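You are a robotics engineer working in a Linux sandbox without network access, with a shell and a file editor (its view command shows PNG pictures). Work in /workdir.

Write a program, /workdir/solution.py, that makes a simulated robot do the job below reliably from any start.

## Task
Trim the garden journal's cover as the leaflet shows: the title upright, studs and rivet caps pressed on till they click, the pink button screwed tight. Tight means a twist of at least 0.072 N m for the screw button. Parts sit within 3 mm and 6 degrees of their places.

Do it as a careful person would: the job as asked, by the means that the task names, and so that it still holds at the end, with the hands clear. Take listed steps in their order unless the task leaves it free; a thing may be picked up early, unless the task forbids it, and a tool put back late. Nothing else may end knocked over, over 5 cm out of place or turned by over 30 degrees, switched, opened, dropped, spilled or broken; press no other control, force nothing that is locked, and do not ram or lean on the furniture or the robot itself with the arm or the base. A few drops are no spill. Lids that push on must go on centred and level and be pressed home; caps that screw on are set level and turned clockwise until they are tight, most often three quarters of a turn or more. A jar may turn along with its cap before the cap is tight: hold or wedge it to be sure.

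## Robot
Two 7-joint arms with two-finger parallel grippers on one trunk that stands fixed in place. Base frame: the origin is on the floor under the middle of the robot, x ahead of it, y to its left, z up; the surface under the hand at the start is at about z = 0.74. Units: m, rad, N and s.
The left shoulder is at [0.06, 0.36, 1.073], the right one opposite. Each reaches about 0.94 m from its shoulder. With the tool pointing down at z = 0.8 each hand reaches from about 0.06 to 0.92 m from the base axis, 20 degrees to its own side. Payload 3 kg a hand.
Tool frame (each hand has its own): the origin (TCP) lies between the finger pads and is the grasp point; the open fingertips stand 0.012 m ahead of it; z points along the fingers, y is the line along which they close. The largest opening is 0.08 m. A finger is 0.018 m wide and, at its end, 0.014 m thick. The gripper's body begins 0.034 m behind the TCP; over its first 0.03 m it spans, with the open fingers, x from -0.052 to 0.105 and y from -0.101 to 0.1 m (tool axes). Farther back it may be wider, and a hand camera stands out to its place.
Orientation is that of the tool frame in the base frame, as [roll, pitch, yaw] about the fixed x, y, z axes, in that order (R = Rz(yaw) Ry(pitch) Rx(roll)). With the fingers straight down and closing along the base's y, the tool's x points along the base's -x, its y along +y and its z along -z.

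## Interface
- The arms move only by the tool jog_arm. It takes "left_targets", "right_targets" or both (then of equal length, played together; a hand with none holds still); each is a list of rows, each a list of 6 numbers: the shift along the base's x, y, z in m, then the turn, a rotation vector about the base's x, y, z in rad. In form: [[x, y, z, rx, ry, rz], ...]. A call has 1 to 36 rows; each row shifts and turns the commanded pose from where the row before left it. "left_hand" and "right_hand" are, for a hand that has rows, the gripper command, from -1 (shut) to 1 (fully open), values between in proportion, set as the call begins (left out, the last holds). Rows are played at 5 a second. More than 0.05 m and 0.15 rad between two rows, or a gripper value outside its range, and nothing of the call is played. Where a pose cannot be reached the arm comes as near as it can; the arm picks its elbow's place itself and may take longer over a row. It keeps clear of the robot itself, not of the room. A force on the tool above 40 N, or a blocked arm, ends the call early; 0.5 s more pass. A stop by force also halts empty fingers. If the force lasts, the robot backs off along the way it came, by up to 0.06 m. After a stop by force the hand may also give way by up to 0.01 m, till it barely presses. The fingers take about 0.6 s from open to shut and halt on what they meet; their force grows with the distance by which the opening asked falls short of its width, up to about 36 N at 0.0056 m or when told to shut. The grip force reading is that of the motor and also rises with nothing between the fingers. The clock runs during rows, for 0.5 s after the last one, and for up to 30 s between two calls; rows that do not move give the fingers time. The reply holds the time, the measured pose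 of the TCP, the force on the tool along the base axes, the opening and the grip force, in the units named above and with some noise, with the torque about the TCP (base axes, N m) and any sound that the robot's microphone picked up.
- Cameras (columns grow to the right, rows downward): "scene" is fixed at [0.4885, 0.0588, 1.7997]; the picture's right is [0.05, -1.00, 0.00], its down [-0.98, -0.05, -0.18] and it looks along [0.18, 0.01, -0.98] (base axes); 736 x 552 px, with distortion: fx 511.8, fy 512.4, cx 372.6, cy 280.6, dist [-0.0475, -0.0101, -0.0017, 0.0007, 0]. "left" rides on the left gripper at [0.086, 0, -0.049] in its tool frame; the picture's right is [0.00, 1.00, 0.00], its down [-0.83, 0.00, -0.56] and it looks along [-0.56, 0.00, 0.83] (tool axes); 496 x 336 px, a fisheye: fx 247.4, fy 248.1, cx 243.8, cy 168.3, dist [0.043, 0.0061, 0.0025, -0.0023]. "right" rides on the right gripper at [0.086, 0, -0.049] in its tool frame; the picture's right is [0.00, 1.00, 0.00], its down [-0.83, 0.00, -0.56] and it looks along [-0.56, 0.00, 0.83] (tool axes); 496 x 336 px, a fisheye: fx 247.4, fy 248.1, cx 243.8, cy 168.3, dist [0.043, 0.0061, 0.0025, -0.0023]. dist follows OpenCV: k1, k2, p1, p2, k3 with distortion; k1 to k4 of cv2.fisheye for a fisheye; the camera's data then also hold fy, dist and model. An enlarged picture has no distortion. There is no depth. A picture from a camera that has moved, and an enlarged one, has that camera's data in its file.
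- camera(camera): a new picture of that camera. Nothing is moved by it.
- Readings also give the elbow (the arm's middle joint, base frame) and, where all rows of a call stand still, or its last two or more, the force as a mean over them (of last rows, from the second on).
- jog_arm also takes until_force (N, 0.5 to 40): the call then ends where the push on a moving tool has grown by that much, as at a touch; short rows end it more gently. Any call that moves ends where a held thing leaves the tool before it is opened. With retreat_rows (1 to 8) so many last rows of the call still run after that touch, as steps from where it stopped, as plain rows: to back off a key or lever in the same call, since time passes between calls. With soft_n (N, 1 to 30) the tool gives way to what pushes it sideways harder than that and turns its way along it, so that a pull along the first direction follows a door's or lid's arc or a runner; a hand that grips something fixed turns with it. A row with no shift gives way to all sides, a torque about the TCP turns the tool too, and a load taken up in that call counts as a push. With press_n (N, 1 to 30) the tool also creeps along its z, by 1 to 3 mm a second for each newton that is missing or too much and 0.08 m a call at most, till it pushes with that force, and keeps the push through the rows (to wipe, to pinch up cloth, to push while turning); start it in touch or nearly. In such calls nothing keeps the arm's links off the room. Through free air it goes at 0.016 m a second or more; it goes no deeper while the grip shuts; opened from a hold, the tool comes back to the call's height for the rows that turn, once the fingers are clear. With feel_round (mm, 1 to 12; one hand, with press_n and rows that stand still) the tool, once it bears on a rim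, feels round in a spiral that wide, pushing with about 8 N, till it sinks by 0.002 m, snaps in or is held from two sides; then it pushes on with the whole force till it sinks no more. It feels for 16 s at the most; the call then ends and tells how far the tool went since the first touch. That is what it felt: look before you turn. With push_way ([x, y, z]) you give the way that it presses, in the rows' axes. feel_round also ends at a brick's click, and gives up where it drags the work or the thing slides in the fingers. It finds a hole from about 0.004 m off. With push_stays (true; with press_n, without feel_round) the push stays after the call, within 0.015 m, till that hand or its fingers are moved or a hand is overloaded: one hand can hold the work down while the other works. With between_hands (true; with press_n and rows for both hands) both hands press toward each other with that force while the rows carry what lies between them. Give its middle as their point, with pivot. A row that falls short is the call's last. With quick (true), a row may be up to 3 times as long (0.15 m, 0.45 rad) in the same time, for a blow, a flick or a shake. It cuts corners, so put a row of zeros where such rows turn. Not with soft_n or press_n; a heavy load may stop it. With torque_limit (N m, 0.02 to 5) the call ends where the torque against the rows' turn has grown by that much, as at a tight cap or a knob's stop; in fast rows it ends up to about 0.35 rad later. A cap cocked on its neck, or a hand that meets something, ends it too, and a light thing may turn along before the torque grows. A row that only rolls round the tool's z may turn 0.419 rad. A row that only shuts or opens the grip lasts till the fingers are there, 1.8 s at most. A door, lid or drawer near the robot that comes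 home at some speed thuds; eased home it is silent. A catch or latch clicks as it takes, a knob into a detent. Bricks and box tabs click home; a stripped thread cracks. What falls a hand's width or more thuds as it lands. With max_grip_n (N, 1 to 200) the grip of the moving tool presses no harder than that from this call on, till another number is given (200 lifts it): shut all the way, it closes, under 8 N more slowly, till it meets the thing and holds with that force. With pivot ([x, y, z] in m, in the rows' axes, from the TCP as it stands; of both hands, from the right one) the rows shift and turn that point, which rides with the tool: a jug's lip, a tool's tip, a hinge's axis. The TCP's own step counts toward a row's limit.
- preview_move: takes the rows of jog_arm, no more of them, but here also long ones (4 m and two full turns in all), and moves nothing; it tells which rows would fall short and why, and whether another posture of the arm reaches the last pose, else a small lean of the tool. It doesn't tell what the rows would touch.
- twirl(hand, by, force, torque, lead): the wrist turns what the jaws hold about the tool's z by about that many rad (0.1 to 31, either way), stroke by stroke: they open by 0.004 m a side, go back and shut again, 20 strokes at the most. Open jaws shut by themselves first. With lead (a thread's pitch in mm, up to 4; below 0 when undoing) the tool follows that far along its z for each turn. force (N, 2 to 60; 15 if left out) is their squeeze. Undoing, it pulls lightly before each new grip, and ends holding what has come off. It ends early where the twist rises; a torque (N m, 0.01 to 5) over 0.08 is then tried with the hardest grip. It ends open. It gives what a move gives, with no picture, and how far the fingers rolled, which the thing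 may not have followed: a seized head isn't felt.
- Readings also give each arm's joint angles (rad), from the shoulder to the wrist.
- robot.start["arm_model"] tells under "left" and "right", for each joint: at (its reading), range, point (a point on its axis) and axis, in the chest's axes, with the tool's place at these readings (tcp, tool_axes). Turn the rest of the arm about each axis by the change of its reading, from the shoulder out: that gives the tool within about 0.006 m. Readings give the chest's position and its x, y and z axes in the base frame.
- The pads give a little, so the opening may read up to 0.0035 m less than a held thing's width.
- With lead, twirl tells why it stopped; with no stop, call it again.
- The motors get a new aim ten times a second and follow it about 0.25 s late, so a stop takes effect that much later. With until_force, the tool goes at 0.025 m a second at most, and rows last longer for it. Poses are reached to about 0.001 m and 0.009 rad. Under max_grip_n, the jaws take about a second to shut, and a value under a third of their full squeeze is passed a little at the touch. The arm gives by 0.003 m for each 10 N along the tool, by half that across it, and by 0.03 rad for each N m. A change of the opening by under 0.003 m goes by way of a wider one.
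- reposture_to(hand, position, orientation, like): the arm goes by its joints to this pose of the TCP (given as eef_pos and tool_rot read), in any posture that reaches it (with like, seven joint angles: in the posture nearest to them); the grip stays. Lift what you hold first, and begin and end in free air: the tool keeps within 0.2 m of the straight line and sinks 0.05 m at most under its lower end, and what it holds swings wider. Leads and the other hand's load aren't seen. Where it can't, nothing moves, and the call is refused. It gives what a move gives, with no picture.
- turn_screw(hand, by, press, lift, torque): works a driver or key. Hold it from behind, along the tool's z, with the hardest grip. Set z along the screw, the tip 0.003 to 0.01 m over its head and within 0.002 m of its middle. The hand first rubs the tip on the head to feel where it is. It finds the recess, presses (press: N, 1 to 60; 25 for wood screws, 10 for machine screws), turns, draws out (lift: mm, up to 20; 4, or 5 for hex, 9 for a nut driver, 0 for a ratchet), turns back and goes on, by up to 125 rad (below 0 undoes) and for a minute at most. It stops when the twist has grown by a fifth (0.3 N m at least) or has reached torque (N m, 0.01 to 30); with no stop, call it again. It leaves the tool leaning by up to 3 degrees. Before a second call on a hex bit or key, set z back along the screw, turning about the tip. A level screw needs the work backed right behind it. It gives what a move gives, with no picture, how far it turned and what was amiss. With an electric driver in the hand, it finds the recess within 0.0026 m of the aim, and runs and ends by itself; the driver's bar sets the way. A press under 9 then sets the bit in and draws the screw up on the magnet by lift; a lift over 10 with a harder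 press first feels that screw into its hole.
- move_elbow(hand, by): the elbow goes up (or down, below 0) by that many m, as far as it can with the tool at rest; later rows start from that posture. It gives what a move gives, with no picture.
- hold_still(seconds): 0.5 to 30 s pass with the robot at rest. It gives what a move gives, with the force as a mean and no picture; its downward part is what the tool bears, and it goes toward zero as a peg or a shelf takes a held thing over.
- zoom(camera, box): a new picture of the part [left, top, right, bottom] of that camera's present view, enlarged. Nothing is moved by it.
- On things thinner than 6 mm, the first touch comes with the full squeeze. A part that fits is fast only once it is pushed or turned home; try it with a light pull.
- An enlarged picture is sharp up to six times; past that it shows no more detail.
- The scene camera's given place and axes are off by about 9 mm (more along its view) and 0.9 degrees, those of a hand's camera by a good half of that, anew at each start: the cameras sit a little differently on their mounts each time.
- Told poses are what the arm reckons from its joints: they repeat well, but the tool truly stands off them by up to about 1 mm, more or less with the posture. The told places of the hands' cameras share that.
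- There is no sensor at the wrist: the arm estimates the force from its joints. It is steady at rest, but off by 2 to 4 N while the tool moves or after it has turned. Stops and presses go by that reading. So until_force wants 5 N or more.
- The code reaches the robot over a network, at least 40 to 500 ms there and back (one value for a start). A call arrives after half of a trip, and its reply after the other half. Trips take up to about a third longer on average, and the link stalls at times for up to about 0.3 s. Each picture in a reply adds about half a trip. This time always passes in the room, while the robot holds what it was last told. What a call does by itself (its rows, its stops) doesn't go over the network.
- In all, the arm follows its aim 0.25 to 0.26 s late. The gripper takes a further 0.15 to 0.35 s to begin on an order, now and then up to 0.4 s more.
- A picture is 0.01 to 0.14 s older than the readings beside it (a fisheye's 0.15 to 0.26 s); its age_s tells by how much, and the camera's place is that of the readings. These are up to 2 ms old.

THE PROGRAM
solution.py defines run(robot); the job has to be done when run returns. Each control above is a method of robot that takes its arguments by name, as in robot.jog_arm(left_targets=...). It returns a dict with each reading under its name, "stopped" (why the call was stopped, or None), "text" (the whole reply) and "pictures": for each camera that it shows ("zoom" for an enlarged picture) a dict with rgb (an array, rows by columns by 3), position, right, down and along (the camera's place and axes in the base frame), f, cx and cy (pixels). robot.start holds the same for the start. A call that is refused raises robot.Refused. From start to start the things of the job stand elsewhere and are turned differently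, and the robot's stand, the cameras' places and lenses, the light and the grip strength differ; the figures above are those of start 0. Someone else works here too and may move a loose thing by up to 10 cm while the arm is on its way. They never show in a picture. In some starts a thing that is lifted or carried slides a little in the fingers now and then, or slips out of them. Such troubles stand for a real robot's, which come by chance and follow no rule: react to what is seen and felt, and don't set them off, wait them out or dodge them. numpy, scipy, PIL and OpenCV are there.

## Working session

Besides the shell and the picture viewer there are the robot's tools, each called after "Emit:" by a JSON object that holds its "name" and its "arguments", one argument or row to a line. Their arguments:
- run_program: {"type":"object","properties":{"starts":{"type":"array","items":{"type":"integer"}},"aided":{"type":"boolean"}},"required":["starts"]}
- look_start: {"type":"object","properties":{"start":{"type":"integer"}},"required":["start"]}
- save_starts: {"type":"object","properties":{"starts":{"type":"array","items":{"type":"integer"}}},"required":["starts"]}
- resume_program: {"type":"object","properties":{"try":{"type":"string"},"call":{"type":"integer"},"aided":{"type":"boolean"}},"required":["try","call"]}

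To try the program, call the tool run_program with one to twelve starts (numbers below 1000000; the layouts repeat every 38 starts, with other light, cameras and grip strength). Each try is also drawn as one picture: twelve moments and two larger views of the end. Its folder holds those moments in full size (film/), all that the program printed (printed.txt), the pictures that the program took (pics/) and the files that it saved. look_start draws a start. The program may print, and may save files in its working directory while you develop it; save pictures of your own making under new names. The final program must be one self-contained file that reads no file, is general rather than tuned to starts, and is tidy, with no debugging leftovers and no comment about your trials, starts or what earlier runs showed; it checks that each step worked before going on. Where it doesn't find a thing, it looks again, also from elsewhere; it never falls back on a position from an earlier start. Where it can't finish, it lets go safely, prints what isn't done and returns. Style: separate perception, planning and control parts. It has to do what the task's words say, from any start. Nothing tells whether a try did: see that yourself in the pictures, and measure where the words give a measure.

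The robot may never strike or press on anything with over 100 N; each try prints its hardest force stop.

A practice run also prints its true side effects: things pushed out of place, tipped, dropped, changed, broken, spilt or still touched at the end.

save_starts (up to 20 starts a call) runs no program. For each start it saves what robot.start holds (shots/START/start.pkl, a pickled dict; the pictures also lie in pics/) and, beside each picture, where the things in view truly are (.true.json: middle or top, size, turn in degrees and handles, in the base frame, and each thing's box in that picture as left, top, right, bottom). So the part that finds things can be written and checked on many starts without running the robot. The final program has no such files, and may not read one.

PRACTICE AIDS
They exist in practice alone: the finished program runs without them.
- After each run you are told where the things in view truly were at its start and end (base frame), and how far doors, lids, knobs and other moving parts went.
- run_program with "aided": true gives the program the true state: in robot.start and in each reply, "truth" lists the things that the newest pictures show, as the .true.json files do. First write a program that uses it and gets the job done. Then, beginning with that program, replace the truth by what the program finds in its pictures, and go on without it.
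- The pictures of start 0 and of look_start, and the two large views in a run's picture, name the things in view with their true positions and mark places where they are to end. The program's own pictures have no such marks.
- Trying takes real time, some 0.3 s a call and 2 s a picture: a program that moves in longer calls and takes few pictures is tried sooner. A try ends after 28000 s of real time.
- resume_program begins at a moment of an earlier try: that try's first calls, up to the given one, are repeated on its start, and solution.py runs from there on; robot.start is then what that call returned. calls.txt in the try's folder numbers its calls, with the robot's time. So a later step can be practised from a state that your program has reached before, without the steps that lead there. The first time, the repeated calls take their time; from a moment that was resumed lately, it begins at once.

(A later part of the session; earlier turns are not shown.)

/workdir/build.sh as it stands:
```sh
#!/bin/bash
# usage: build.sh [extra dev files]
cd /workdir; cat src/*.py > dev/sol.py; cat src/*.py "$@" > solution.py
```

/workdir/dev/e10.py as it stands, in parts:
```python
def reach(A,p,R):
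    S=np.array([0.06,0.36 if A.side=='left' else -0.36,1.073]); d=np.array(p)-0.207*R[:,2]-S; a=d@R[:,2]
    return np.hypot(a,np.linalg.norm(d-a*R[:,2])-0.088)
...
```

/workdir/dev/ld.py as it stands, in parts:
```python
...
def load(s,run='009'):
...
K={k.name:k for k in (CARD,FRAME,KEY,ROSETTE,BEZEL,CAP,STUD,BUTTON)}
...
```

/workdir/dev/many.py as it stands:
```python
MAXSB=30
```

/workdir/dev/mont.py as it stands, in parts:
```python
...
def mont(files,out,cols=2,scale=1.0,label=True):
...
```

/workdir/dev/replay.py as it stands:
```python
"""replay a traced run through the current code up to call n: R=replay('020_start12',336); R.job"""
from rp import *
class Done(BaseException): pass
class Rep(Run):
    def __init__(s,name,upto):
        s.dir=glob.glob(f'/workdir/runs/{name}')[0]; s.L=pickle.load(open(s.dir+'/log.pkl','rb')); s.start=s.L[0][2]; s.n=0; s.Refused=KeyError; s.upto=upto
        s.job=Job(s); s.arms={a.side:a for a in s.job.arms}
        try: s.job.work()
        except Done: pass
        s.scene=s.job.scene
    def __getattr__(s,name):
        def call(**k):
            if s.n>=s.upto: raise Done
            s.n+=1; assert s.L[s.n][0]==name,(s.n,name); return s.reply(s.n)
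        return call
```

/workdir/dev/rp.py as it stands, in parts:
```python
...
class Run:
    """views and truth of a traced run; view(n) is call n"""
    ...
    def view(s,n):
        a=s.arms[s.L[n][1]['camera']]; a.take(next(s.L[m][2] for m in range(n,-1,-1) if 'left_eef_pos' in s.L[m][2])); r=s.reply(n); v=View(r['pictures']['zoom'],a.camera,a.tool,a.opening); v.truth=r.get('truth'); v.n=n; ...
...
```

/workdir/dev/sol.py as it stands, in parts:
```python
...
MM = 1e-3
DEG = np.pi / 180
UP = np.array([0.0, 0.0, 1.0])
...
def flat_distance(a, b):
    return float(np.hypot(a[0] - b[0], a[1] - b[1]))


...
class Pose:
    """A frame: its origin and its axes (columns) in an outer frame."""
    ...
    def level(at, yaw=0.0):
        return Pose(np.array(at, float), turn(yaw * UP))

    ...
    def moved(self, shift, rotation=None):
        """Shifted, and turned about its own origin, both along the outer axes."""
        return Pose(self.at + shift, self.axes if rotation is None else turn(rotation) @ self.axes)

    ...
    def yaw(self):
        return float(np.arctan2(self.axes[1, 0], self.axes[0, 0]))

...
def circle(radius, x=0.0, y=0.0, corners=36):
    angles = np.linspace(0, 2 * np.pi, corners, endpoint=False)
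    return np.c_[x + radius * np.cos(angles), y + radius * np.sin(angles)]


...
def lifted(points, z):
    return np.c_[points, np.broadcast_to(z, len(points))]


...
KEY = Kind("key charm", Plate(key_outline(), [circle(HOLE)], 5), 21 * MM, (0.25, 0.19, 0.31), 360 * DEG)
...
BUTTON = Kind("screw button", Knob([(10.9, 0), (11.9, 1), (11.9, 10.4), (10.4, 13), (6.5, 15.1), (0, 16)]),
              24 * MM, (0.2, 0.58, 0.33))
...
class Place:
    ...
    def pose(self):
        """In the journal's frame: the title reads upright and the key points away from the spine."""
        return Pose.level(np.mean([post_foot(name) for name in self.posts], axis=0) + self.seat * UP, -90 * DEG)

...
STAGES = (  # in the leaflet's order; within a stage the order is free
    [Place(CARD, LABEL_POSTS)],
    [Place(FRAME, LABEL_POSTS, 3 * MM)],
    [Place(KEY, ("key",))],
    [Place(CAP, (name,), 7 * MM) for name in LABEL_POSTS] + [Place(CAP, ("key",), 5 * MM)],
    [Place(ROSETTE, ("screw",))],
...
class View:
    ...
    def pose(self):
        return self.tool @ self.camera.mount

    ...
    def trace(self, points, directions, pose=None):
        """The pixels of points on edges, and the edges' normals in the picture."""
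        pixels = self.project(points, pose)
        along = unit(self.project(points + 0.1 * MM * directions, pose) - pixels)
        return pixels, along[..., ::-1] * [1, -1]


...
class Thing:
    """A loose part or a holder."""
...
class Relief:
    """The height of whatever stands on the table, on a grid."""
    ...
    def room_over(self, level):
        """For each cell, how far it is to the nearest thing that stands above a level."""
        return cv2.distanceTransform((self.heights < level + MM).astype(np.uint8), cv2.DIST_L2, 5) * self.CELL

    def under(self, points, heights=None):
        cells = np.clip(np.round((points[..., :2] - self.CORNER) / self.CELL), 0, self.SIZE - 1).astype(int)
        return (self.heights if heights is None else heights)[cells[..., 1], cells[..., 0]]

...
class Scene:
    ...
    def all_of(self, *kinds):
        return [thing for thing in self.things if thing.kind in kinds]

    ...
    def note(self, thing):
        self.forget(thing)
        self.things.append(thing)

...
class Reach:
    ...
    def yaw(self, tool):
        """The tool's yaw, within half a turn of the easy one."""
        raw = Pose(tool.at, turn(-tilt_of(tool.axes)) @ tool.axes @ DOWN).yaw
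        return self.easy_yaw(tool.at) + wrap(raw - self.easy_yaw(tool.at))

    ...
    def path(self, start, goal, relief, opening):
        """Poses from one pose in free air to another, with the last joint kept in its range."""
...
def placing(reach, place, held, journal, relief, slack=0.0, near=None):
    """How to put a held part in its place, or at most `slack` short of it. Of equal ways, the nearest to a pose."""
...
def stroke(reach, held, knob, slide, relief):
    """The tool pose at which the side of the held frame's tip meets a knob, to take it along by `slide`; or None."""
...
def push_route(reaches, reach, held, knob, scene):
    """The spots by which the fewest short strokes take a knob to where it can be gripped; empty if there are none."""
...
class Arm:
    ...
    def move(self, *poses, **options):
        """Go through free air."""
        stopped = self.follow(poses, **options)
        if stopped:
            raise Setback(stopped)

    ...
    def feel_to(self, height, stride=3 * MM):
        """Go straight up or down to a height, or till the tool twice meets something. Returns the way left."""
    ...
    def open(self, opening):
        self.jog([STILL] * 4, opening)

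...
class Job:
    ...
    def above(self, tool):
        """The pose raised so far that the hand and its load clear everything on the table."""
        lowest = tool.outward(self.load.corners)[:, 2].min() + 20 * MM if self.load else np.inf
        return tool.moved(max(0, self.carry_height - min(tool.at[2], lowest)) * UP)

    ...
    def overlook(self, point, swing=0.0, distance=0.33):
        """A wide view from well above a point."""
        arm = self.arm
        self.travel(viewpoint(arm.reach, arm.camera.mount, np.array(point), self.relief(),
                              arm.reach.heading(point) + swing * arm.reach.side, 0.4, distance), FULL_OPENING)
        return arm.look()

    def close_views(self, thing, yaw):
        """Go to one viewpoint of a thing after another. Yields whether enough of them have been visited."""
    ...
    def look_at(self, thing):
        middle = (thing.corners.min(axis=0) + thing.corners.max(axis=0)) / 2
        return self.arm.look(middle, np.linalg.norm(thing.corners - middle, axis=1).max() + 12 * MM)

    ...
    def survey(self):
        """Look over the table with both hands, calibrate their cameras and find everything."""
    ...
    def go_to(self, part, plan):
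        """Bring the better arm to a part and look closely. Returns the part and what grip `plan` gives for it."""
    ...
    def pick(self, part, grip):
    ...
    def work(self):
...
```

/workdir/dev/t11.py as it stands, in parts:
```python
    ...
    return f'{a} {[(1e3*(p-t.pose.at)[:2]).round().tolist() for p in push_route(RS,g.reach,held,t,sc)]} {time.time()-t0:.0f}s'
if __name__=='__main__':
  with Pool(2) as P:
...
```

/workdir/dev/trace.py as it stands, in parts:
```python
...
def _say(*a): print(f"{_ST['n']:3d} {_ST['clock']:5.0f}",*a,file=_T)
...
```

View /workdir/runs/025_start79/film.png

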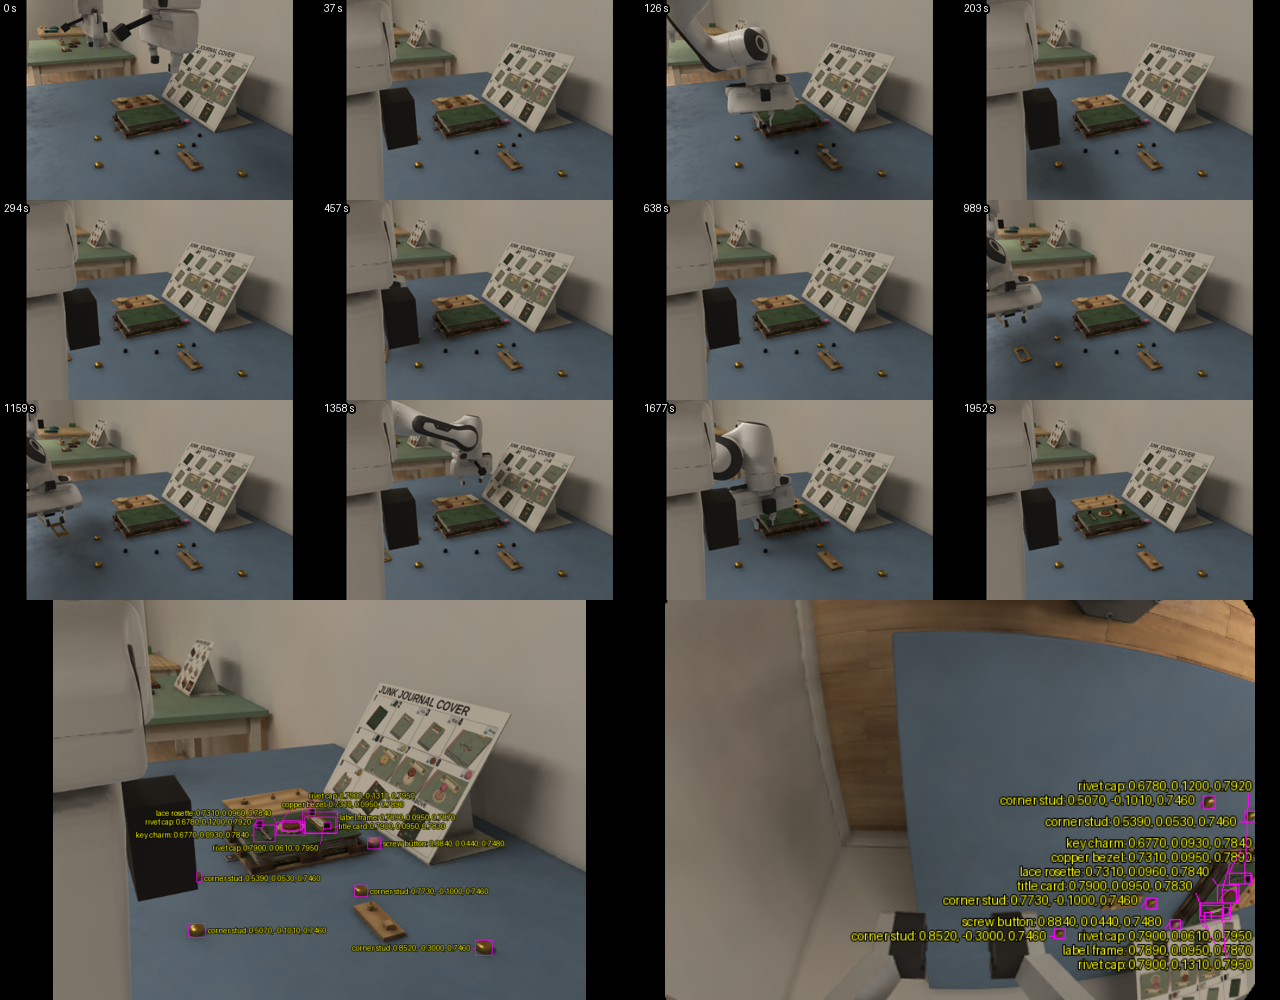

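```bash
cd /workdir/dev && cat > u1.py <<'EOF'
from replay import *
import pickle
R=Rep('025_start79',66); job=R.job; sc=job.scene
knob=sc.all_of(BUTTON)[0]; held=job.load.pose; reach=job.arm.reach
print(sc.table, knob.pose.at, held.at, held.tilt/DEG)
relief=sc.relief(pick=knob); room=relief.room_over(sc.table)
print('room',relief.under(knob.middle,room))
for slide in lifted(circle(25*MM,corners=24),0):
    there=knob.middle+slide
    s=stroke(reach,held,knob,slide,relief)
    print(slide*1e3, round(relief.under(np.linspace(knob.middle,there),room).min()*1e3,1), s and round(s.cost,1))
t=time.time(); print(push_route(job.reaches,reach,held,knob,sc),time.time()-t)
h=relief.heights; im=np.clip((h-sc.table)/0.06*255,0,255).astype(np.uint8)
c=lambda p:tuple(np.round((np.array(p[:2])-Relief.CORNER)/Relief.CELL).astype(int).tolist())
im=cv2.cvtColor(im,cv2.COLOR_GRAY2RGB); cv2.circle(im,c(knob.middle),6,(255,0,0),1)
a,b=c((.6,-.25)),c((1.05,.45)); im=im[a[1]:b[1],a[0]:b[0]]; im=np.rot90(im)[:, ::-1]
mont([np.ascontiguousarray(im)],'/workdir/v/a.png',1,2.5)
EOF
python3 u1.py
```

```text
0.7396168702557673 [0.88 0.04 0.74] [0.01 0.   0.04] 125.04246597218082
room 0.030000001
[25.  0.  0.] 22.0 None
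[24.15  6.47  0.  ] 22.0 None
[21.65 12.5   0.  ] 24.0 None
[17.68 17.68  0.  ] 28.0 None
[12.5  21.65  0.  ] 25.6 None
[ 6.47 24.15  0.  ] 20.4 None
[ 0. 25.  0.] 18.8 None
[-6.47 24.15  0.  ] 18.0 None
[-12.5   21.65   0.  ] 16.0 None
[-17.68  17.68   0.  ] 12.0 None
[-21.65  12.5    0.  ] 8.0 None
[-24.15   6.47   0.  ] 6.0 None
[-25.   0.   0.] 4.0 None
[-24.15  -6.47   0.  ] 6.0 None
[-21.65 -12.5    0.  ] 8.0 None
[-17.68 -17.68   0.  ] 12.0 None
[-12.5  -21.65   0.  ] 16.0 None
[ -6.47 -24.15   0.  ] 22.0 7.2
[ -0. -25.   0.] 30.0 None
[  6.47 -24.15   0.  ] 30.0 None
[ 12.5  -21.65   0.  ] 30.0 None
[ 17.68 -17.68   0.  ] 29.6 None
[ 21.65 -12.5    0.  ] 24.8 None
[24.15 -6.47  0.  ] 22.0 None
[] 1.4169092178344727
```

View /workdir/v/a.png

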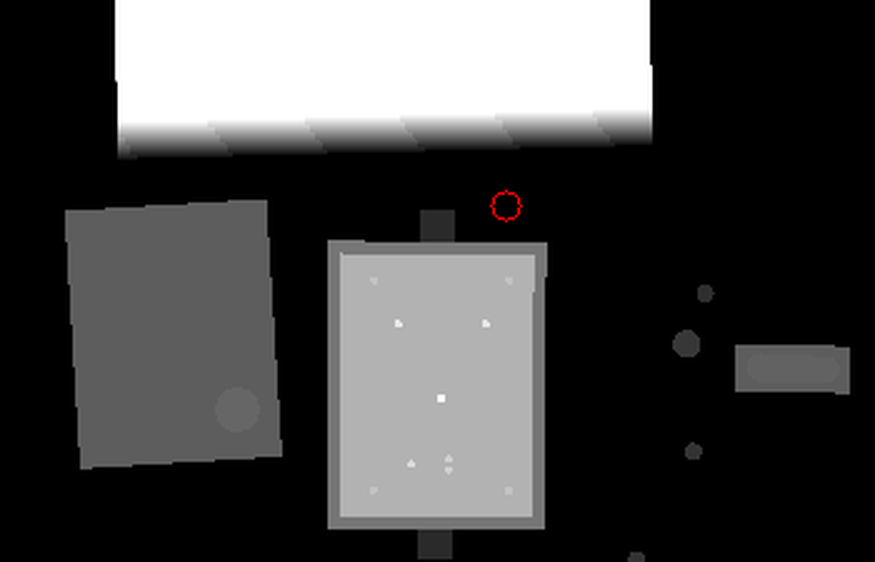

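```bash
cd /workdir
cat > dev/e13.py <<'EOF'


# ---- probe: drop each plate on its way and record views
import random
MAXSB=99
def _work(self):
    self.survey(); rng=random.Random(str(self.robot.start['left_eef_pos'])); sc=self.scene
    for stage in [STAGES[i] for i in (0,1,2,4,5,3,3,7,7,6)]:
        kind=stage[0].kind
        try:
            plan=partial(best_grip,self.reaches,places=stage,scene=sc)
            part=next(filter(plan,[p for p in sc.all_of(kind) if p.score!=2]),None)
            if not part: continue
            self.pick(*self.go_to(part,plan)); arm=self.arm; place=rng.choice(stage)
            pl=placing(arm.reach,place,self.load.pose,sc.journal,sc.relief(place=place),MM)
            goal=pl.tool if pl else Pose(np.array([.5,0,.76]),arm.tool.axes)
            start=self.above(arm.tool); path=[arm.tool.moved(5*MM*UP),start]+arm.reach.path(start,self.above(goal),self.relief(),arm.opening)
            i=rng.randrange(len(path)); arm.move(*path[:i+1])
            if i+1<len(path): arm.move(arm.tool.moved(rng.random()*(path[i+1].at-arm.tool.at)))
            arm.open(kind.width+10*MM); self.load=None; at=arm.tool.at
            _say('DROP',kind.name,at*1e3)
            seen=[]
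            for swing in (0,-2.4):
                self.overlook([*at[:2],sc.table],swing,0.27); _say('WIDE'); seen+=[t for t in _ST['truth'] if t['name']==kind.name]
            if not seen: _say('UNSEEN'); continue
            t=min(seen,key=lambda t:flat_distance(t['centre'],at)-.05*(t['tilt']>5))
            th=Thing(kind,Pose.level(t['centre']-kind.middle,t['yaw']*DEG)@Pose.level([-.0254*(kind is KEY),0,0]),2)
            _say('LANDED',np.array(t['centre'])*1e3,t['yaw'],t['tilt'])
            for _ in self.close_views(th,arm.reach.yaw(arm.tool)):
                self.look_at(th); _say('CLOSE')
            sc.note(th)
        except (Setback,self.robot.Refused) as e:
            self.arm.open(.08); self.load=None; self.arm.feel_to(self.carry_height,5*MM)
Job.work=_work
def _run2(self):
    self.work()
Job.run=_run2
EOF
./build.sh dev/trace.py dev/e13.py; sed -n '/^282 /,/^330 /p' runs/025_start86/trace.txt | cut -c1-170 | grep -v "use\|feel_to\|journal" | head -30
```

```text
282   753       ! stopped in row 10 (right hand): the held thing left the tool; the commanded pose is now the measured one
282   753 SETBACK stopped in row 10 (right hand): the held thing left the tool; the commanded pose is now the measured one
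285   756 > search [corner stud]
288   768 > examine [<stud P[743.9 109.3 786.4] y-4.0 t0.0 s0.21> -0.7686]
293   776   measure   -> <stud P[745.1 111.4 783.8] y1.1 t3.2 s0.50>  
293   776 > pick [None]
293   776 SETBACK no hand can grip the corner stud
297   812 > examine [<stud P[ 579.  -111.4  740.4] y0.6 t0.0 s0.69> 1.233]
302   820   measure   -> <stud P[ 579.  -112.   740.1] y-0.6 t2.5 s0.67>  
302   820 > pick [<grip c0.3 P[ 579.2 -111.9  754.4] y-110.0 t180.0 o34>]
308   836 > line_up [corner stud (foot, open side) <grip c0.3 P[606.5  91.6 796.2] y-99.7 t179.8 o30>]
313   842   measure_in_hand   -> P[-0.  0. 14.] y-110.4 t178.8  
316   848       ! heard: snap
316   848   press [right 12]  -> None @[606.5  92.8 795.9] F[-6.6, -8.2, 11.6] 
319   881 > examine [<stud P[744.8 111.3 783.8] y0.0 t0.0 s0.50> -0.3491]
324   890   measure   -> <stud P[747.3 112.  781.1] y-0.3 t6.4 s0.57>  
324   890 > pick [None]
324   890 SETBACK no hand can grip the corner stud
327   907 > examine [<stud P[523.  -43.4 740.4] y0.1 t0.0 s0.61> -1.569]
332   926   measure   -> <stud P[523.  -43.3 740.4] y0.2 t1.4 s0.80>  
332   926 > pick [<grip c0.1 P[522.8 -43.3 754.7] y90.0 t180.0 o34>]
338   941 > line_up [corner stud (foot, spine side) <grip c0.0 P[607.  199.8 798.2] y120.3 t180.0 o30>]
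343   948   measure_in_hand   -> P[ 0.1  0.  15.2] y90.7 t178.4  
346   954       ! heard: snap
346   954   press [left 12]  -> None @[607.5 199.7 796.7] F[-5.1, 2.2, 12.0] 
348   958 > examine [<stud P[809.5  16.3 741.1] y-0.1 t0.0 s0.71> -0.5249]
353   979   measure   -> <stud P[810.   16.2 740.2] y0.0 t2.1 s0.79>  
353   979 > pick [<grip c3.4 P[808.3  17.1 755.9] y150.0 t170.0 o34>]
358   993 > line_up [corner stud (head, open side) <grip c0.0 P[774.7  94.2 798.6] y109.8 t169.7 o30>]
362   998   measure_in_hand   -> P[ 0.9  0.  15.5] y149.4 t170.6  
```

Emit:
{"name": "run_program", "arguments": {
  "starts": [0,1,2,4,5,7,8,9,10,11,13,14],
  "aided": true
}}

```text
start 0: the program ran to its end; ended at 625 s after 276 calls; force stops 0; side effects: none; picture: runs/026_start0/film.png
truly, at the start (base frame, m): title card middle [0.811, 0.305, 0.758], turned -91.0 degrees; label frame middle [0.746, 0.307, 0.759], turned -91.0 degrees; lace rosette middle [0.675, 0.343, 0.759], turned -91.0 degrees; copper bezel middle [0.673, 0.26, 0.76], turned -91.0 degrees; key charm middle [0.789, -0.154, 0.759], turned -104.0 degrees; corner stud middle [0.855, -0.237, 0.746], turned -89.0 degrees; corner stud middle [0.57, -0.045, 0.746], turned -159.0 degrees; corner stud middle [0.59, 0.145, 0.746], turned -32.0 degrees; corner stud middle [0.774, -0.347, 0.746], turned 62.0 degrees; rivet cap middle [0.639, -0.264, 0.745], turned 177.0 degrees; rivet cap middle [0.688, -0.268, 0.745], turned 158.0 degrees; rivet cap middle [0.874, 0.162, 0.745], turned 74.0 degrees; screw button middle [0.71, -0.16, 0.748], turned 102.0 degrees; peg board middle [0.739, 0.307, 0.751], turned -91.0 degrees; garden journal middle [0.74, 0.05, 0.774], turned -90.0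 degrees
truly, at the end (base frame, m): title card middle [0.811, 0.306, 0.758], turned -91.0 degrees; label frame middle [0.756, 0.233, 0.754], turned -98.0 degrees; lace rosette middle [0.703, 0.192, 0.742], turned -90.0 degrees; copper bezel middle [0.719, 0.088, 0.785], turned -102.0 degrees; key charm middle [0.765, -0.113, 0.742], turned -103.0 degrees; corner stud middle [0.855, -0.235, 0.746], turned -89.0 degrees; corner stud middle [0.569, -0.045, 0.746], turned -159.0 degrees; corner stud middle [0.59, 0.145, 0.746], turned -32.0 degrees; corner stud middle [0.774, -0.347, 0.746], turned 62.0 degrees; rivet cap middle [0.639, -0.264, 0.745], turned 177.0 degrees; rivet cap middle [0.683, -0.092, 0.745], turned 173.0 degrees; rivet cap middle [0.81, 0.105, 0.788], turned 139.0 degrees; screw button middle [0.72, -0.054, 0.748], turned 112.0 degrees; garden journal middle [0.74, 0.05, 0.774], turned -90.0 degrees; charm rest middle [0.789, -0.153, 0.751], turned -104.0 degrees; leaflet middle [1.013, 0.151, 0.873], turned -90.0 degrees

start 1: the program ran to its end; ended at 656 s after 276 calls; force stops 0; side effects: none; picture: runs/026_start1/film.png
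truly, at the start (base frame, m): title card middle [0.672, 0.376, 0.758], turned -103.0 degrees; label frame middle [0.609, 0.39, 0.759], turned -103.0 degrees; lace rosette middle [0.547, 0.441, 0.759], turned -103.0 degrees; copper bezel middle [0.528, 0.36, 0.76], turned -103.0 degrees; key charm middle [0.655, -0.092, 0.759], turned -74.0 degrees; corner stud middle [0.48, -0.112, 0.746], turned 54.0 degrees; corner stud middle [0.765, -0.15, 0.746], turned -96.0 degrees; corner stud middle [0.566, -0.123, 0.746], turned 151.0 degrees; corner stud middle [0.773, -0.035, 0.746], turned -141.0 degrees; rivet cap middle [0.728, -0.001, 0.745], turned -158.0 degrees; rivet cap middle [0.824, -0.032, 0.745], turned 20.0 degrees; rivet cap middle [0.489, 0.177, 0.745], turned 102.0 degrees; screw button middle [0.655, 0.021, 0.748], turned 40.0 degrees; peg board middle [0.602, 0.392, 0.751], turned -103.0 degrees; garden journal middle [0.69, 0.15, 0.774], turned -90.0 degrees
truly, at the end (base frame, m): title card middle [0.719, 0.212, 0.783], turned -96.0 degrees; label frame middle [0.684, 0.272, 0.757], turned -101.0 degrees; lace rosette middle [0.651, 0.208, 0.784], turned -159.0 degrees; copper bezel middle [0.642, 0.201, 0.789], turned -119.0 degrees; key charm middle [0.696, 0.001, 0.748], turned 12.0 degrees; corner stud middle [0.489, -0.101, 0.746], turned 53.0 degrees; corner stud middle [0.765, -0.15, 0.746], turned -96.0 degrees; corner stud middle [0.566, -0.123, 0.746], turned 151.0 degrees; corner stud middle [0.698, -0.025, 0.746], turned -141.0 degrees; rivet cap middle [0.73, -0.003, 0.745], turned -157.0 degrees; rivet cap middle [0.754, -0.025, 0.745], turned 19.0 degrees; rivet cap middle [0.559, 0.159, 0.748], turned 101.0 degrees; screw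 button middle [0.657, 0.04, 0.748], turned 39.0 degrees; garden journal middle [0.69, 0.15, 0.774], turned -90.0 degrees; charm rest middle [0.655, -0.092, 0.751], turned -74.0 degrees; leaflet middle [1.009, 0.141, 0.873], turned -88.0 degrees

start 2: the program ran to its end; ended at 593 s after 276 calls; force stops 0; side effects: none; picture: runs/026_start2/film.png
truly, at the start (base frame, m): title card middle [0.774, 0.358, 0.758], turned -95.0 degrees; label frame middle [0.709, 0.364, 0.759], turned -95.0 degrees; lace rosette middle [0.641, 0.406, 0.759], turned -95.0 degrees; copper bezel middle [0.633, 0.323, 0.76], turned -95.0 degrees; key charm middle [0.767, -0.151, 0.759], turned -125.0 degrees; corner stud middle [0.87, -0.184, 0.746], turned 80.0 degrees; corner stud middle [0.504, 0.131, 0.746], turned -72.0 degrees; corner stud middle [0.544, -0.154, 0.746], turned 107.0 degrees; corner stud middle [0.531, 0.01, 0.746], turned 47.0 degrees; rivet cap middle [0.845, 0.097, 0.745], turned -171.0 degrees; rivet cap middle [0.613, -0.097, 0.745], turned -28.0 degrees; rivet cap middle [0.476, -0.073, 0.745], turned -22.0 degrees; screw button middle [0.672, -0.116, 0.748], turned 38.0 degrees; peg board middle [0.702, 0.365, 0.751], turned -95.0 degrees; garden journal middle [0.69, 0.1, 0.774], turned -90.0 degrees; charm rest middle [0.768, -0.15, 0.751], turned -125.0 degrees
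truly, at the end (base frame, m): title card middle [0.774, 0.358, 0.758], turned -95.0 degrees; label frame middle [0.739, 0.096, 0.784], turned -89.0 degrees; lace rosette middle [0.66, 0.253, 0.742], turned -93.0 degrees; copper bezel middle [0.675, 0.115, 0.785], turned -118.0 degrees; key charm middle [0.753, -0.111, 0.742], turned -121.0 degrees; corner stud middle [0.798, -0.111, 0.751], turned 102.0 degrees; corner stud middle [0.503, 0.131, 0.746], turned -72.0 degrees; corner stud middle [0.544, -0.154, 0.746], turned 107.0 degrees; corner stud middle [0.531, 0.01, 0.746], turned 47.0 degrees; rivet cap middle [0.753, 0.105, 0.791], turned -123.0 degrees; rivet cap middle [0.613, -0.097, 0.745], turned -28.0 degrees; rivet cap middle [0.604, 0.026, 0.787], turned -10.0 degrees; screw button middle [0.68, 0.096, 0.804], turned 49.0 degrees; garden journal middle [0.69, 0.1, 0.774], turned -90.0 degrees; charm rest middle [0.768, -0.151, 0.751], turned -125.0 degrees; leaflet middle [0.984, 0.063, 0.873], turned -94.0 degrees

start 4: the program ran to its end; ended at 581 s after 262 calls; force stops 0; side effects: none; picture: runs/026_start4/film.png
truly, at the start (base frame, m): title card middle [0.688, 0.295, 0.758], turned -112.0 degrees; label frame middle [0.628, 0.319, 0.759], turned -112.0 degrees; lace rosette middle [0.573, 0.378, 0.759], turned -112.0 degrees; copper bezel middle [0.543, 0.301, 0.76], turned -112.0 degrees; key charm middle [0.715, -0.142, 0.759], turned -87.0 degrees; corner stud middle [0.819, -0.252, 0.746], turned 119.0 degrees; corner stud middle [0.452, -0.036, 0.746], turned -67.0 degrees; corner stud middle [0.814, -0.063, 0.746], turned -119.0 degrees; corner stud middle [0.502, -0.09, 0.746], turned -23.0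 degrees; rivet cap middle [0.766, -0.258, 0.745], turned -70.0 degrees; rivet cap middle [0.667, -0.046, 0.745], turned 19.0 degrees; rivet cap middle [0.634, -0.068, 0.745], turned -65.0 degrees; screw button middle [0.49, -0.155, 0.748], turned 176.0 degrees; charm rest middle [0.715, -0.141, 0.751], turned -87.0 degrees; peg board middle [0.621, 0.322, 0.751], turned -112.0 degrees; garden journal middle [0.69, 0.1, 0.774], turned -90.0 degrees
truly, at the end (base frame, m): title card middle [0.715, 0.253, 0.747], turned -105.0 degrees; label frame middle [0.714, 0.147, 0.784], turned -95.0 degrees; lace rosette middle [0.64, 0.188, 0.765], turned -149.0 degrees; copper bezel middle [0.603, 0.212, 0.743], turned -132.0 degrees; key charm middle [0.665, -0.057, 0.742], turned 165.0 degrees; corner stud middle [0.819, -0.252, 0.746], turned 119.0 degrees; corner stud middle [0.528, 0.139, 0.746], turned -29.0 degrees; corner stud middle [0.509, 0.0, 0.746], turned -119.0 degrees; corner stud middle [0.502, -0.09, 0.746], turned -23.0 degrees; rivet cap middle [0.684, -0.214, 0.745], turned -45.0 degrees; rivet cap middle [0.667, -0.046, 0.745], turned 19.0 degrees; rivet cap middle [0.739, 0.131, 0.796], turned -13.0 degrees; screw button middle [0.446, -0.125, 0.748], turned -178.0 degrees; charm rest middle [0.715, -0.141, 0.751], turned -86.0 degrees; garden journal middle [0.69, 0.1, 0.774], turned -90.0 degrees; peg board middle [0.622, 0.323, 0.751], turned -112.0 degrees

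start 5: the program ran to its end; ended at 625 s after 264 calls; force stops 0; side effects: none; picture: runs/026_start5/film.png
truly, at the start (base frame, m): title card middle [0.726, 0.339, 0.758], turned -78.0 degrees; label frame middle [0.662, 0.326, 0.759], turned -78.0 degrees; lace rosette middle [0.585, 0.345, 0.759], turned -78.0 degrees; copper bezel middle [0.602, 0.264, 0.76], turned -78.0 degrees; key charm middle [0.803, -0.168, 0.759], turned -111.0 degrees; corner stud middle [0.629, -0.1, 0.746], turned -110.0 degrees; corner stud middle [0.471, -0.091, 0.746], turned -52.0 degrees; corner stud middle [0.672, -0.317, 0.746], turned -68.0 degrees; corner stud middle [0.824, -0.248, 0.746], turned 8.0 degrees; rivet cap middle [0.721, -0.259, 0.745], turned 64.0 degrees; rivet cap middle [0.734, -0.087, 0.745], turned -49.0 degrees; rivet cap middle [0.657, -0.03, 0.745], turned 53.0 degrees; screw button middle [0.677, -0.071, 0.748], turned 67.0 degrees; peg board middle [0.655, 0.324, 0.751], turned -78.0 degrees; garden journal middle [0.74, 0.1, 0.774], turned -90.0 degrees; charm rest middle [0.804, -0.167, 0.751], turned -111.0 degrees
truly, at the end (base frame, m): title card middle [0.732, 0.316, 0.761], turned -77.0 degrees; label frame middle [0.764, 0.142, 0.784], turned -87.0 degrees; lace rosette middle [0.697, 0.152, 0.784], turned -129.0 degrees; copper bezel middle [0.615, 0.238, 0.751], turned -92.0 degrees; key charm middle [0.768, -0.06, 0.742], turned -1.0 degrees; corner stud middle [0.629, -0.1, 0.746], turned -110.0 degrees; corner stud middle [0.539, -0.001, 0.746], turned -24.0 degrees; corner stud middle [0.66, -0.026, 0.746], turned -46.0 degrees; corner stud middle [0.824, -0.248, 0.746], turned 8.0 degrees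; rivet cap middle [0.721, -0.259, 0.745], turned 64.0 degrees; rivet cap middle [0.678, -0.091, 0.745], turned 18.0 degrees; rivet cap middle [0.752, 0.037, 0.788], turned 115.0 degrees; screw button middle [0.692, -0.013, 0.748], turned 57.0 degrees; garden journal middle [0.74, 0.1, 0.774], turned -90.0 degrees; charm rest middle [0.804, -0.167, 0.751], turned -111.0 degrees; leaflet middle [0.994, 0.108, 0.873], turned -97.0 degrees

start 7: the program ran to its end; ended at 629 s after 264 calls; force stops 0; side effects: none; picture: runs/026_start7/film.png
truly, at the start (base frame, m): title card middle [0.795, 0.372, 0.758], turned -91.0 degrees; label frame middle [0.73, 0.373, 0.759], turned -91.0 degrees; lace rosette middle [0.658, 0.41, 0.759], turned -91.0 degrees; copper bezel middle [0.657, 0.327, 0.76], turned -91.0 degrees; key charm middle [0.768, -0.015, 0.759], turned -91.0 degrees; corner stud middle [0.566, -0.178, 0.746], turned 161.0 degrees; corner stud middle [0.707, 0.261, 0.746], turned -92.0 degrees; corner stud middle [0.692, -0.118, 0.746], turned 101.0 degrees; corner stud middle [0.828, -0.058, 0.746], turned -11.0 degrees; rivet cap middle [0.819, -0.014, 0.745], turned -175.0 degrees; rivet cap middle [0.505, -0.118, 0.745], turned -117.0 degrees; rivet cap middle [0.536, 0.105, 0.745], turned 51.0 degrees; screw button middle [0.65, -0.081, 0.748], turned 170.0 degrees; peg board middle [0.722, 0.373, 0.751], turned -91.0 degrees; charm rest middle [0.768, -0.014, 0.751], turned -91.0 degrees; garden journal middle [0.69, 0.15, 0.774], turned -90.0 degrees
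truly, at the end (base frame, m): title card middle [0.747, 0.176, 0.791], turned -94.0 degrees; label frame middle [0.61, 0.18, 0.789], turned -88.0 degrees; lace rosette middle [0.677, 0.177, 0.784], turned -116.0 degrees; copper bezel middle [0.661, 0.298, 0.751], turned -91.0 degrees; key charm middle [0.528, -0.024, 0.742], turned -91.0 degrees; corner stud middle [0.566, -0.178, 0.746], turned 161.0 degrees; corner stud middle [0.707, 0.261, 0.746], turned -92.0 degrees; corner stud middle [0.692, -0.144, 0.746], turned 88.0 degrees; corner stud middle [0.627, -0.003, 0.746], turned -23.0 degrees; rivet cap middle [0.487, -0.19, 0.745], turned -44.0 degrees; rivet cap middle [0.499, 0.0, 0.745], turned 52.0 degrees; screw button middle [0.678, 0.113, 0.79], turned -178.0 degrees; garden journal middle [0.69, 0.15, 0.774], turned -90.0 degrees; charm rest middle [0.768, -0.014, 0.751], turned -91.0 degrees; peg board middle [0.722, 0.373, 0.751], turned -91.0 degrees; leaflet middle [0.988, 0.053, 0.873], turned -86.0 degrees

start 8: the program ran to its end; ended at 665 s after 276 calls; force stops 0; side effects: none; picture: runs/026_start8/film.png
truly, at the start (base frame, m): title card middle [0.789, 0.309, 0.758], turned -76.0 degrees; label frame middle [0.726, 0.293, 0.759], turned -76.0 degrees; lace rosette middle [0.648, 0.31, 0.759], turned -76.0 degrees; copper bezel middle [0.668, 0.229, 0.76], turned -76.0 degrees; key charm middle [0.772, -0.161, 0.759], turned -105.0 degrees; corner stud middle [0.592, -0.126, 0.746], turned 74.0 degrees; corner stud middle [0.455, -0.309, 0.746], turned -106.0 degrees; corner stud middle [0.643, -0.203, 0.746], turned -166.0 degrees; corner stud middle [0.834, -0.163, 0.746], turned 141.0 degrees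; rivet cap middle [0.769, -0.246, 0.745], turned -50.0 degrees; rivet cap middle [0.812, -0.238, 0.745], turned -69.0 degrees; rivet cap middle [0.469, -0.239, 0.745], turned 88.0 degrees; screw button middle [0.635, -0.264, 0.748], turned 18.0 degrees; peg board middle [0.719, 0.292, 0.751], turned -76.0 degrees; garden journal middle [0.69, 0.0, 0.774], turned -90.0 degrees; charm rest middle [0.772, -0.16, 0.751], turned -105.0 degrees
truly, at the end (base frame, m):

start 9: the program ran to its end; ended at 699 s after 270 calls; force stops 0; side effects: none; picture: runs/026_start9/film.png
truly, at the start (base frame, m): title card middle [0.731, 0.343, 0.758], turned -90.0 degrees; label frame middle [0.666, 0.343, 0.759], turned -90.0 degrees; lace rosette middle [0.594, 0.379, 0.759], turned -90.0 degrees; copper bezel middle [0.594, 0.296, 0.76], turned -90.0 degrees; key charm middle [0.634, -0.12, 0.759], turned -115.0 degrees; corner stud middle [0.621, 0.232, 0.746], turned -157.0 degrees; corner stud middle [0.515, 0.101, 0.746], turned -36.0 degrees; corner stud middle [0.691, -0.032, 0.746], turned 38.0 degrees; corner stud middle [0.774, -0.022, 0.746], turned -130.0 degrees; rivet cap middle [0.73, -0.096, 0.745], turned -179.0 degrees; rivet cap middle [0.794, -0.092, 0.745], turned -25.0 degrees; rivet cap middle [0.591, -0.041, 0.745], turned 101.0 degrees; screw button middle [0.825, -0.136, 0.748], turned -120.0 degrees; peg board middle [0.659, 0.343, 0.751], turned -90.0 degrees; charm rest middle [0.634, -0.119, 0.751], turned -115.0 degrees; garden journal middle [0.69, 0.1, 0.774], turned -90.0 degrees
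truly, at the end (base frame, m): title card middle [0.734, 0.131, 0.793], turned -88.0 degrees; label frame middle [0.662, 0.341, 0.762], turned -90.0 degrees; lace rosette middle [0.627, 0.269, 0.75], turned -92.0 degrees; copper bezel middle [0.651, 0.164, 0.785], turned -97.0 degrees; key charm middle [0.627, 0.095, 0.784], turned -90.0 degrees; corner stud middle [0.62, 0.212, 0.746], turned -157.0 degrees; corner stud middle [0.454, 0.143, 0.746], turned -95.0 degrees; corner stud middle [0.691, -0.032, 0.746], turned 38.0 degrees; corner stud middle [0.774, -0.022, 0.746], turned -130.0 degrees; rivet cap middle [0.73, -0.096, 0.745], turned -179.0 degrees; rivet cap middle [0.714, -0.067, 0.745], turned -25.0 degrees; rivet cap middle [0.5, 0.0, 0.745], turned 101.0 degrees; screw button middle [0.741, -0.037, 0.748], turned -134.0 degrees; charm rest middle [0.634, -0.119, 0.751], turned -115.0 degrees; garden journal middle [0.69, 0.1, 0.774], turned -90.0 degrees; leaflet middle [0.99, 0.221, 0.873], turned -89.0 degrees

start 10: the program ran to its end; ended at 560 s after 273 calls; force stops 0; side effects: none; picture: runs/026_start10/film.png
truly, at the start (base frame, m): title card middle [0.804, 0.412, 0.758], turned -74.0 degrees; label frame middle [0.742, 0.395, 0.759], turned -74.0 degrees; lace rosette middle [0.663, 0.409, 0.759], turned -74.0 degrees; copper bezel middle [0.685, 0.329, 0.76], turned -74.0 degrees; key charm middle [0.642, -0.124, 0.759], turned -118.0 degrees; corner stud middle [0.81, 0.017, 0.746], turned 25.0 degrees; corner stud middle [0.523, -0.042, 0.746], turned -159.0 degrees; corner stud middle [0.726, 0.021, 0.746], turned 154.0 degrees; corner stud middle [0.573, -0.163, 0.746], turned 172.0 degrees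; rivet cap middle [0.625, -0.201, 0.745], turned 87.0 degrees; rivet cap middle [0.827, -0.077, 0.745], turned -62.0 degrees; rivet cap middle [0.477, -0.234, 0.745], turned -166.0 degrees; screw button middle [0.394, -0.144, 0.748], turned 49.0 degrees; charm rest middle [0.642, -0.123, 0.751], turned -118.0 degrees; garden journal middle [0.69, 0.15, 0.774], turned -90.0 degrees; peg board middle [0.734, 0.393, 0.751], turned -74.0 degrees
truly, at the end (base frame, m): title card middle [0.77, 0.263, 0.763], turned -80.0 degrees; label frame middle [0.739, 0.356, 0.758], turned -78.0 degrees; lace rosette middle [0.681, 0.146, 0.784], turned -90.0 degrees; copper bezel middle [0.684, 0.284, 0.748], turned -78.0 degrees; key charm middle [0.636, -0.048, 0.742], turned -110.0 degrees; corner stud middle [0.817, -0.063, 0.746], turned -43.0 degrees; corner stud middle [0.545, -0.031, 0.746], turned -159.0 degrees; corner stud middle [0.726, 0.021, 0.746], turned 154.0 degrees; corner stud middle [0.573, -0.163, 0.746], turned 172.0 degrees; rivet cap middle [0.628, 0.13, 0.787], turned 128.0 degrees; rivet cap middle [0.827, -0.077, 0.745], turned -62.0 degrees; rivet cap middle [0.479, -0.226, 0.745], turned -166.0 degrees; screw button middle [0.473, -0.064, 0.748], turned 58.0 degrees; charm rest middle [0.642, -0.123, 0.751], turned -118.0 degrees; garden journal middle [0.69, 0.15, 0.774], turned -90.0 degrees

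start 11: the program ran to its end; ended at 646 s after 275 calls; force stops 0; side effects: none; picture: runs/026_start11/film.png
truly, at the start (base frame, m): title card middle [0.67, 0.28, 0.758], turned -56.0 degrees; label frame middle [0.617, 0.243, 0.759], turned -56.0 degrees; lace rosette middle [0.537, 0.232, 0.759], turned -56.0 degrees; copper bezel middle [0.584, 0.163, 0.76], turned -56.0 degrees; key charm middle [0.748, -0.256, 0.759], turned -119.0 degrees; corner stud middle [0.585, -0.32, 0.746], turned -116.0 degrees; corner stud middle [0.607, -0.185, 0.746], turned -25.0 degrees; corner stud middle [0.689, -0.162, 0.746], turned 76.0 degrees; corner stud middle [0.628, -0.12, 0.746], turned 71.0 degrees; rivet cap middle [0.831, 0.044, 0.745], turned 29.0 degrees; rivet cap middle [0.78, -0.118, 0.745], turned 174.0 degrees; rivet cap middle [0.637, -0.346, 0.745], turned -140.0 degrees; screw button middle [0.846, -0.361, 0.748], turned -16.0 degrees; charm rest middle [0.749, -0.255, 0.751], turned -119.0 degrees; garden journal middle [0.69, 0.0, 0.774], turned -90.0 degrees; peg board middle [0.61, 0.239, 0.751], turned -56.0 degrees
truly, at the end (base frame, m): title card middle [0.753, 0.069, 0.786], turned -131.0 degrees; label frame middle [0.698, 0.069, 0.784], turned -85.0 degrees; lace rosette middle [0.641, 0.122, 0.742], turned 53.0 degrees; copper bezel middle [0.596, 0.141, 0.751], turned -56.0 degrees; key charm middle [0.652, -0.06, 0.784], turned -97.0 degrees; corner stud middle [0.606, -0.058, 0.789], turned -95.0 degrees; corner stud middle [0.536, -0.061, 0.746], turned -25.0 degrees; corner stud middle [0.689, -0.162, 0.746], turned 76.0 degrees; corner stud middle [0.628, -0.12, 0.746], turned 71.0 degrees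; rivet cap middle [0.831, 0.044, 0.745], turned 30.0 degrees; rivet cap middle [0.78, -0.118, 0.745], turned 174.0 degrees; rivet cap middle [0.673, -0.212, 0.745], turned -133.0 degrees; screw button middle [0.813, -0.29, 0.748], turned -6.0 degrees; charm rest middle [0.749, -0.255, 0.751], turned -119.0 degrees; leaflet middle [0.971, -0.071, 0.873], turned -85.0 degrees; garden journal middle [0.69, 0.0, 0.774], turned -90.0 degrees

start 13: the program ran to its end; ended at 609 s after 268 calls; force stops 0; side effects: none; picture: runs/026_start13/film.png
truly, at the start (base frame, m): title card middle [0.729, 0.445, 0.758], turned -83.0 degrees; label frame middle [0.664, 0.438, 0.759], turned -83.0 degrees; lace rosette middle [0.589, 0.464, 0.759], turned -83.0 degrees; copper bezel middle [0.598, 0.381, 0.76], turned -83.0 degrees; key charm middle [0.704, -0.126, 0.759], turned -70.0 degrees; corner stud middle [0.689, -0.213, 0.746], turned 111.0 degrees; corner stud middle [0.437, 0.054, 0.746], turned -46.0 degrees; corner stud middle [0.463, 0.21, 0.746], turned 5.0 degrees; corner stud middle [0.584, 0.002, 0.746], turned -151.0 degrees; rivet cap middle [0.546, -0.258, 0.745], turned -45.0 degrees; rivet cap middle [0.694, 0.007, 0.745], turned 40.0 degrees; rivet cap middle [0.883, -0.086, 0.745], turned -179.0 degrees; screw button middle [0.761, -0.041, 0.748], turned 136.0 degrees; peg board middle [0.657, 0.437, 0.751], turned -83.0 degrees; charm rest middle [0.704, -0.125, 0.751], turned -70.0 degrees; garden journal middle [0.69, 0.15, 0.774], turned -90.0 degrees
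truly, at the end (base frame, m): title card middle [0.729, 0.445, 0.758], turned -83.0 degrees; label frame middle [0.708, 0.269, 0.753], turned -89.0 degrees; lace rosette middle [0.652, 0.235, 0.766], turned -142.0 degrees; copper bezel middle [0.606, 0.356, 0.751], turned -84.0 degrees; key charm middle [0.664, 0.015, 0.742], turned -78.0 degrees; corner stud middle [0.689, -0.213, 0.746], turned 111.0 degrees; corner stud middle [0.515, 0.069, 0.746], turned -23.0 degrees; corner stud middle [0.481, 0.171, 0.746], turned 6.0 degrees; corner stud middle [0.584, 0.002, 0.746], turned -151.0 degrees; rivet cap middle [0.625, 0.151, 0.787], turned 4.0 degrees; rivet cap middle [0.694, 0.007, 0.745], turned 40.0 degrees; rivet cap middle [0.883, -0.086, 0.745], turned -179.0 degrees; screw button middle [0.745, -0.005, 0.748], turned 133.0 degrees; charm rest middle [0.704, -0.125, 0.751], turned -70.0 degrees; garden journal middle [0.69, 0.15, 0.774], turned -90.0 degrees; leaflet middle [0.975, 0.22, 0.873], turned -88.0 degrees

start 14: the program ran to its end; ended at 640 s after 271 calls; force stops 0; side effects: none; picture: runs/026_start14/film.png
truly, at the start (base frame, m): title card middle [0.76, 0.363, 0.758], turned -87.0 degrees; label frame middle [0.695, 0.36, 0.759], turned -87.0 degrees; lace rosette middle [0.621, 0.392, 0.759], turned -87.0 degrees; copper bezel middle [0.625, 0.309, 0.76], turned -87.0 degrees; key charm middle [0.693, -0.019, 0.759], turned -67.0 degrees; corner stud middle [0.481, 0.143, 0.746], turned -163.0 degrees; corner stud middle [0.508, 0.04, 0.746], turned -130.0 degrees; corner stud middle [0.606, -0.032, 0.746], turned 86.0 degrees; corner stud middle [0.634, -0.179, 0.746], turned -28.0 degrees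; rivet cap middle [0.55, 0.057, 0.745], turned 83.0 degrees; rivet cap middle [0.587, -0.267, 0.745], turned 28.0 degrees; rivet cap middle [0.738, -0.128, 0.745], turned 16.0 degrees; screw button middle [0.571, -0.084, 0.748], turned -139.0 degrees; peg board middle [0.687, 0.36, 0.751], turned -87.0 degrees; charm rest middle [0.693, -0.019, 0.751], turned -67.0 degrees; garden journal middle [0.69, 0.15, 0.774], turned -90.0 degrees
truly, at the end (base frame, m): title card middle [0.743, 0.248, 0.767], turned -90.0 degrees; label frame middle [0.717, 0.28, 0.764], turned -83.0 degrees; lace rosette middle [0.659, 0.235, 0.765], turned -125.0 degrees; copper bezel middle [0.663, 0.195, 0.785], turned -92.0 degrees; key charm middle [0.669, 0.011, 0.75], turned 44.0 degrees; corner stud middle [0.512, 0.129, 0.746], turned -163.0 degrees; corner stud middle [0.592, 0.084, 0.788], turned -123.0 degrees; corner stud middle [0.606, -0.032, 0.746], turned 86.0 degrees; corner stud middle [0.634, -0.179, 0.746], turned -28.0 degrees; rivet cap middle [0.55, 0.057, 0.745], turned 83.0 degrees; rivet cap middle [0.516, -0.048, 0.745], turned 27.0 degrees; rivet cap middle [0.656, 0.02, 0.746], turned -30.0 degrees; screw button middle [0.61, 0.001, 0.748], turned -132.0 degrees; charm rest middle [0.694, -0.02, 0.751], turned -67.0 degrees; garden journal middle [0.69, 0.15, 0.774], turned -90.0 degrees; peg board middle [0.687, 0.36, 0.751], turned -87.0 degrees
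```

```bash
cd /workdir && ./build.sh dev/trace.py dev/many.py && cd dev && cat > drops.py <<'EOF'
"""the drop dataset of run 026"""
from rp import *
import re
def drops(name):
    out=[]
    for l in open(f'/workdir/runs/{name}/trace.txt'):
        w=l.split()
        if len(w)<3: continue
        if w[2]=='DROP': out.append(dict(kind=K[' '.join(w[3:5])],wide=[],close=[],run=name,at=np.array(re.findall(r'-?[\d.]+',l.split('[')[1]),float)/1e3))
        elif w[2]=='WIDE': out[-1]['wide'].append(int(w[0]))
        elif w[2]=='CLOSE': out[-1]['close'].append(int(w[0]))
        elif w[2]=='LANDED':
            x=np.array(re.findall(r'-?[\d.]+',l.split('[')[1]),float); out[-1].update(centre=x[:3]/1e3,yaw=x[3],tilt=x[4])
    return [d for d in out if 'centre' in d]
NAMES=[f'026_start{s}' for s in (0,1,2,4,5,7,8,9,10,11,13,14)]
if __name__=='__main__':
    ims={True:[],False:[]}
    for n in NAMES:
        R=Run(n)
        for d in drops(n):
            im=R.view(d['close'][0]).rgb.copy(); cv2.putText(im,f"{n[9:]} t{d['tilt']:.0f} z{d['centre'][2]*1e3-740:.0f}",(5,50),0,1.8,(255,255,0),4)
            ims[d['kind'].is_knob].append(im)
    mont(ims[False],'/workdir/v/a.png',10,.33); mont(ims[True],'/workdir/v/b.png',12,.22)
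EOF
time python3 drops.py
```

```text
real	7m59.132s
user	7m31.581s
sys	0m4.465s
```

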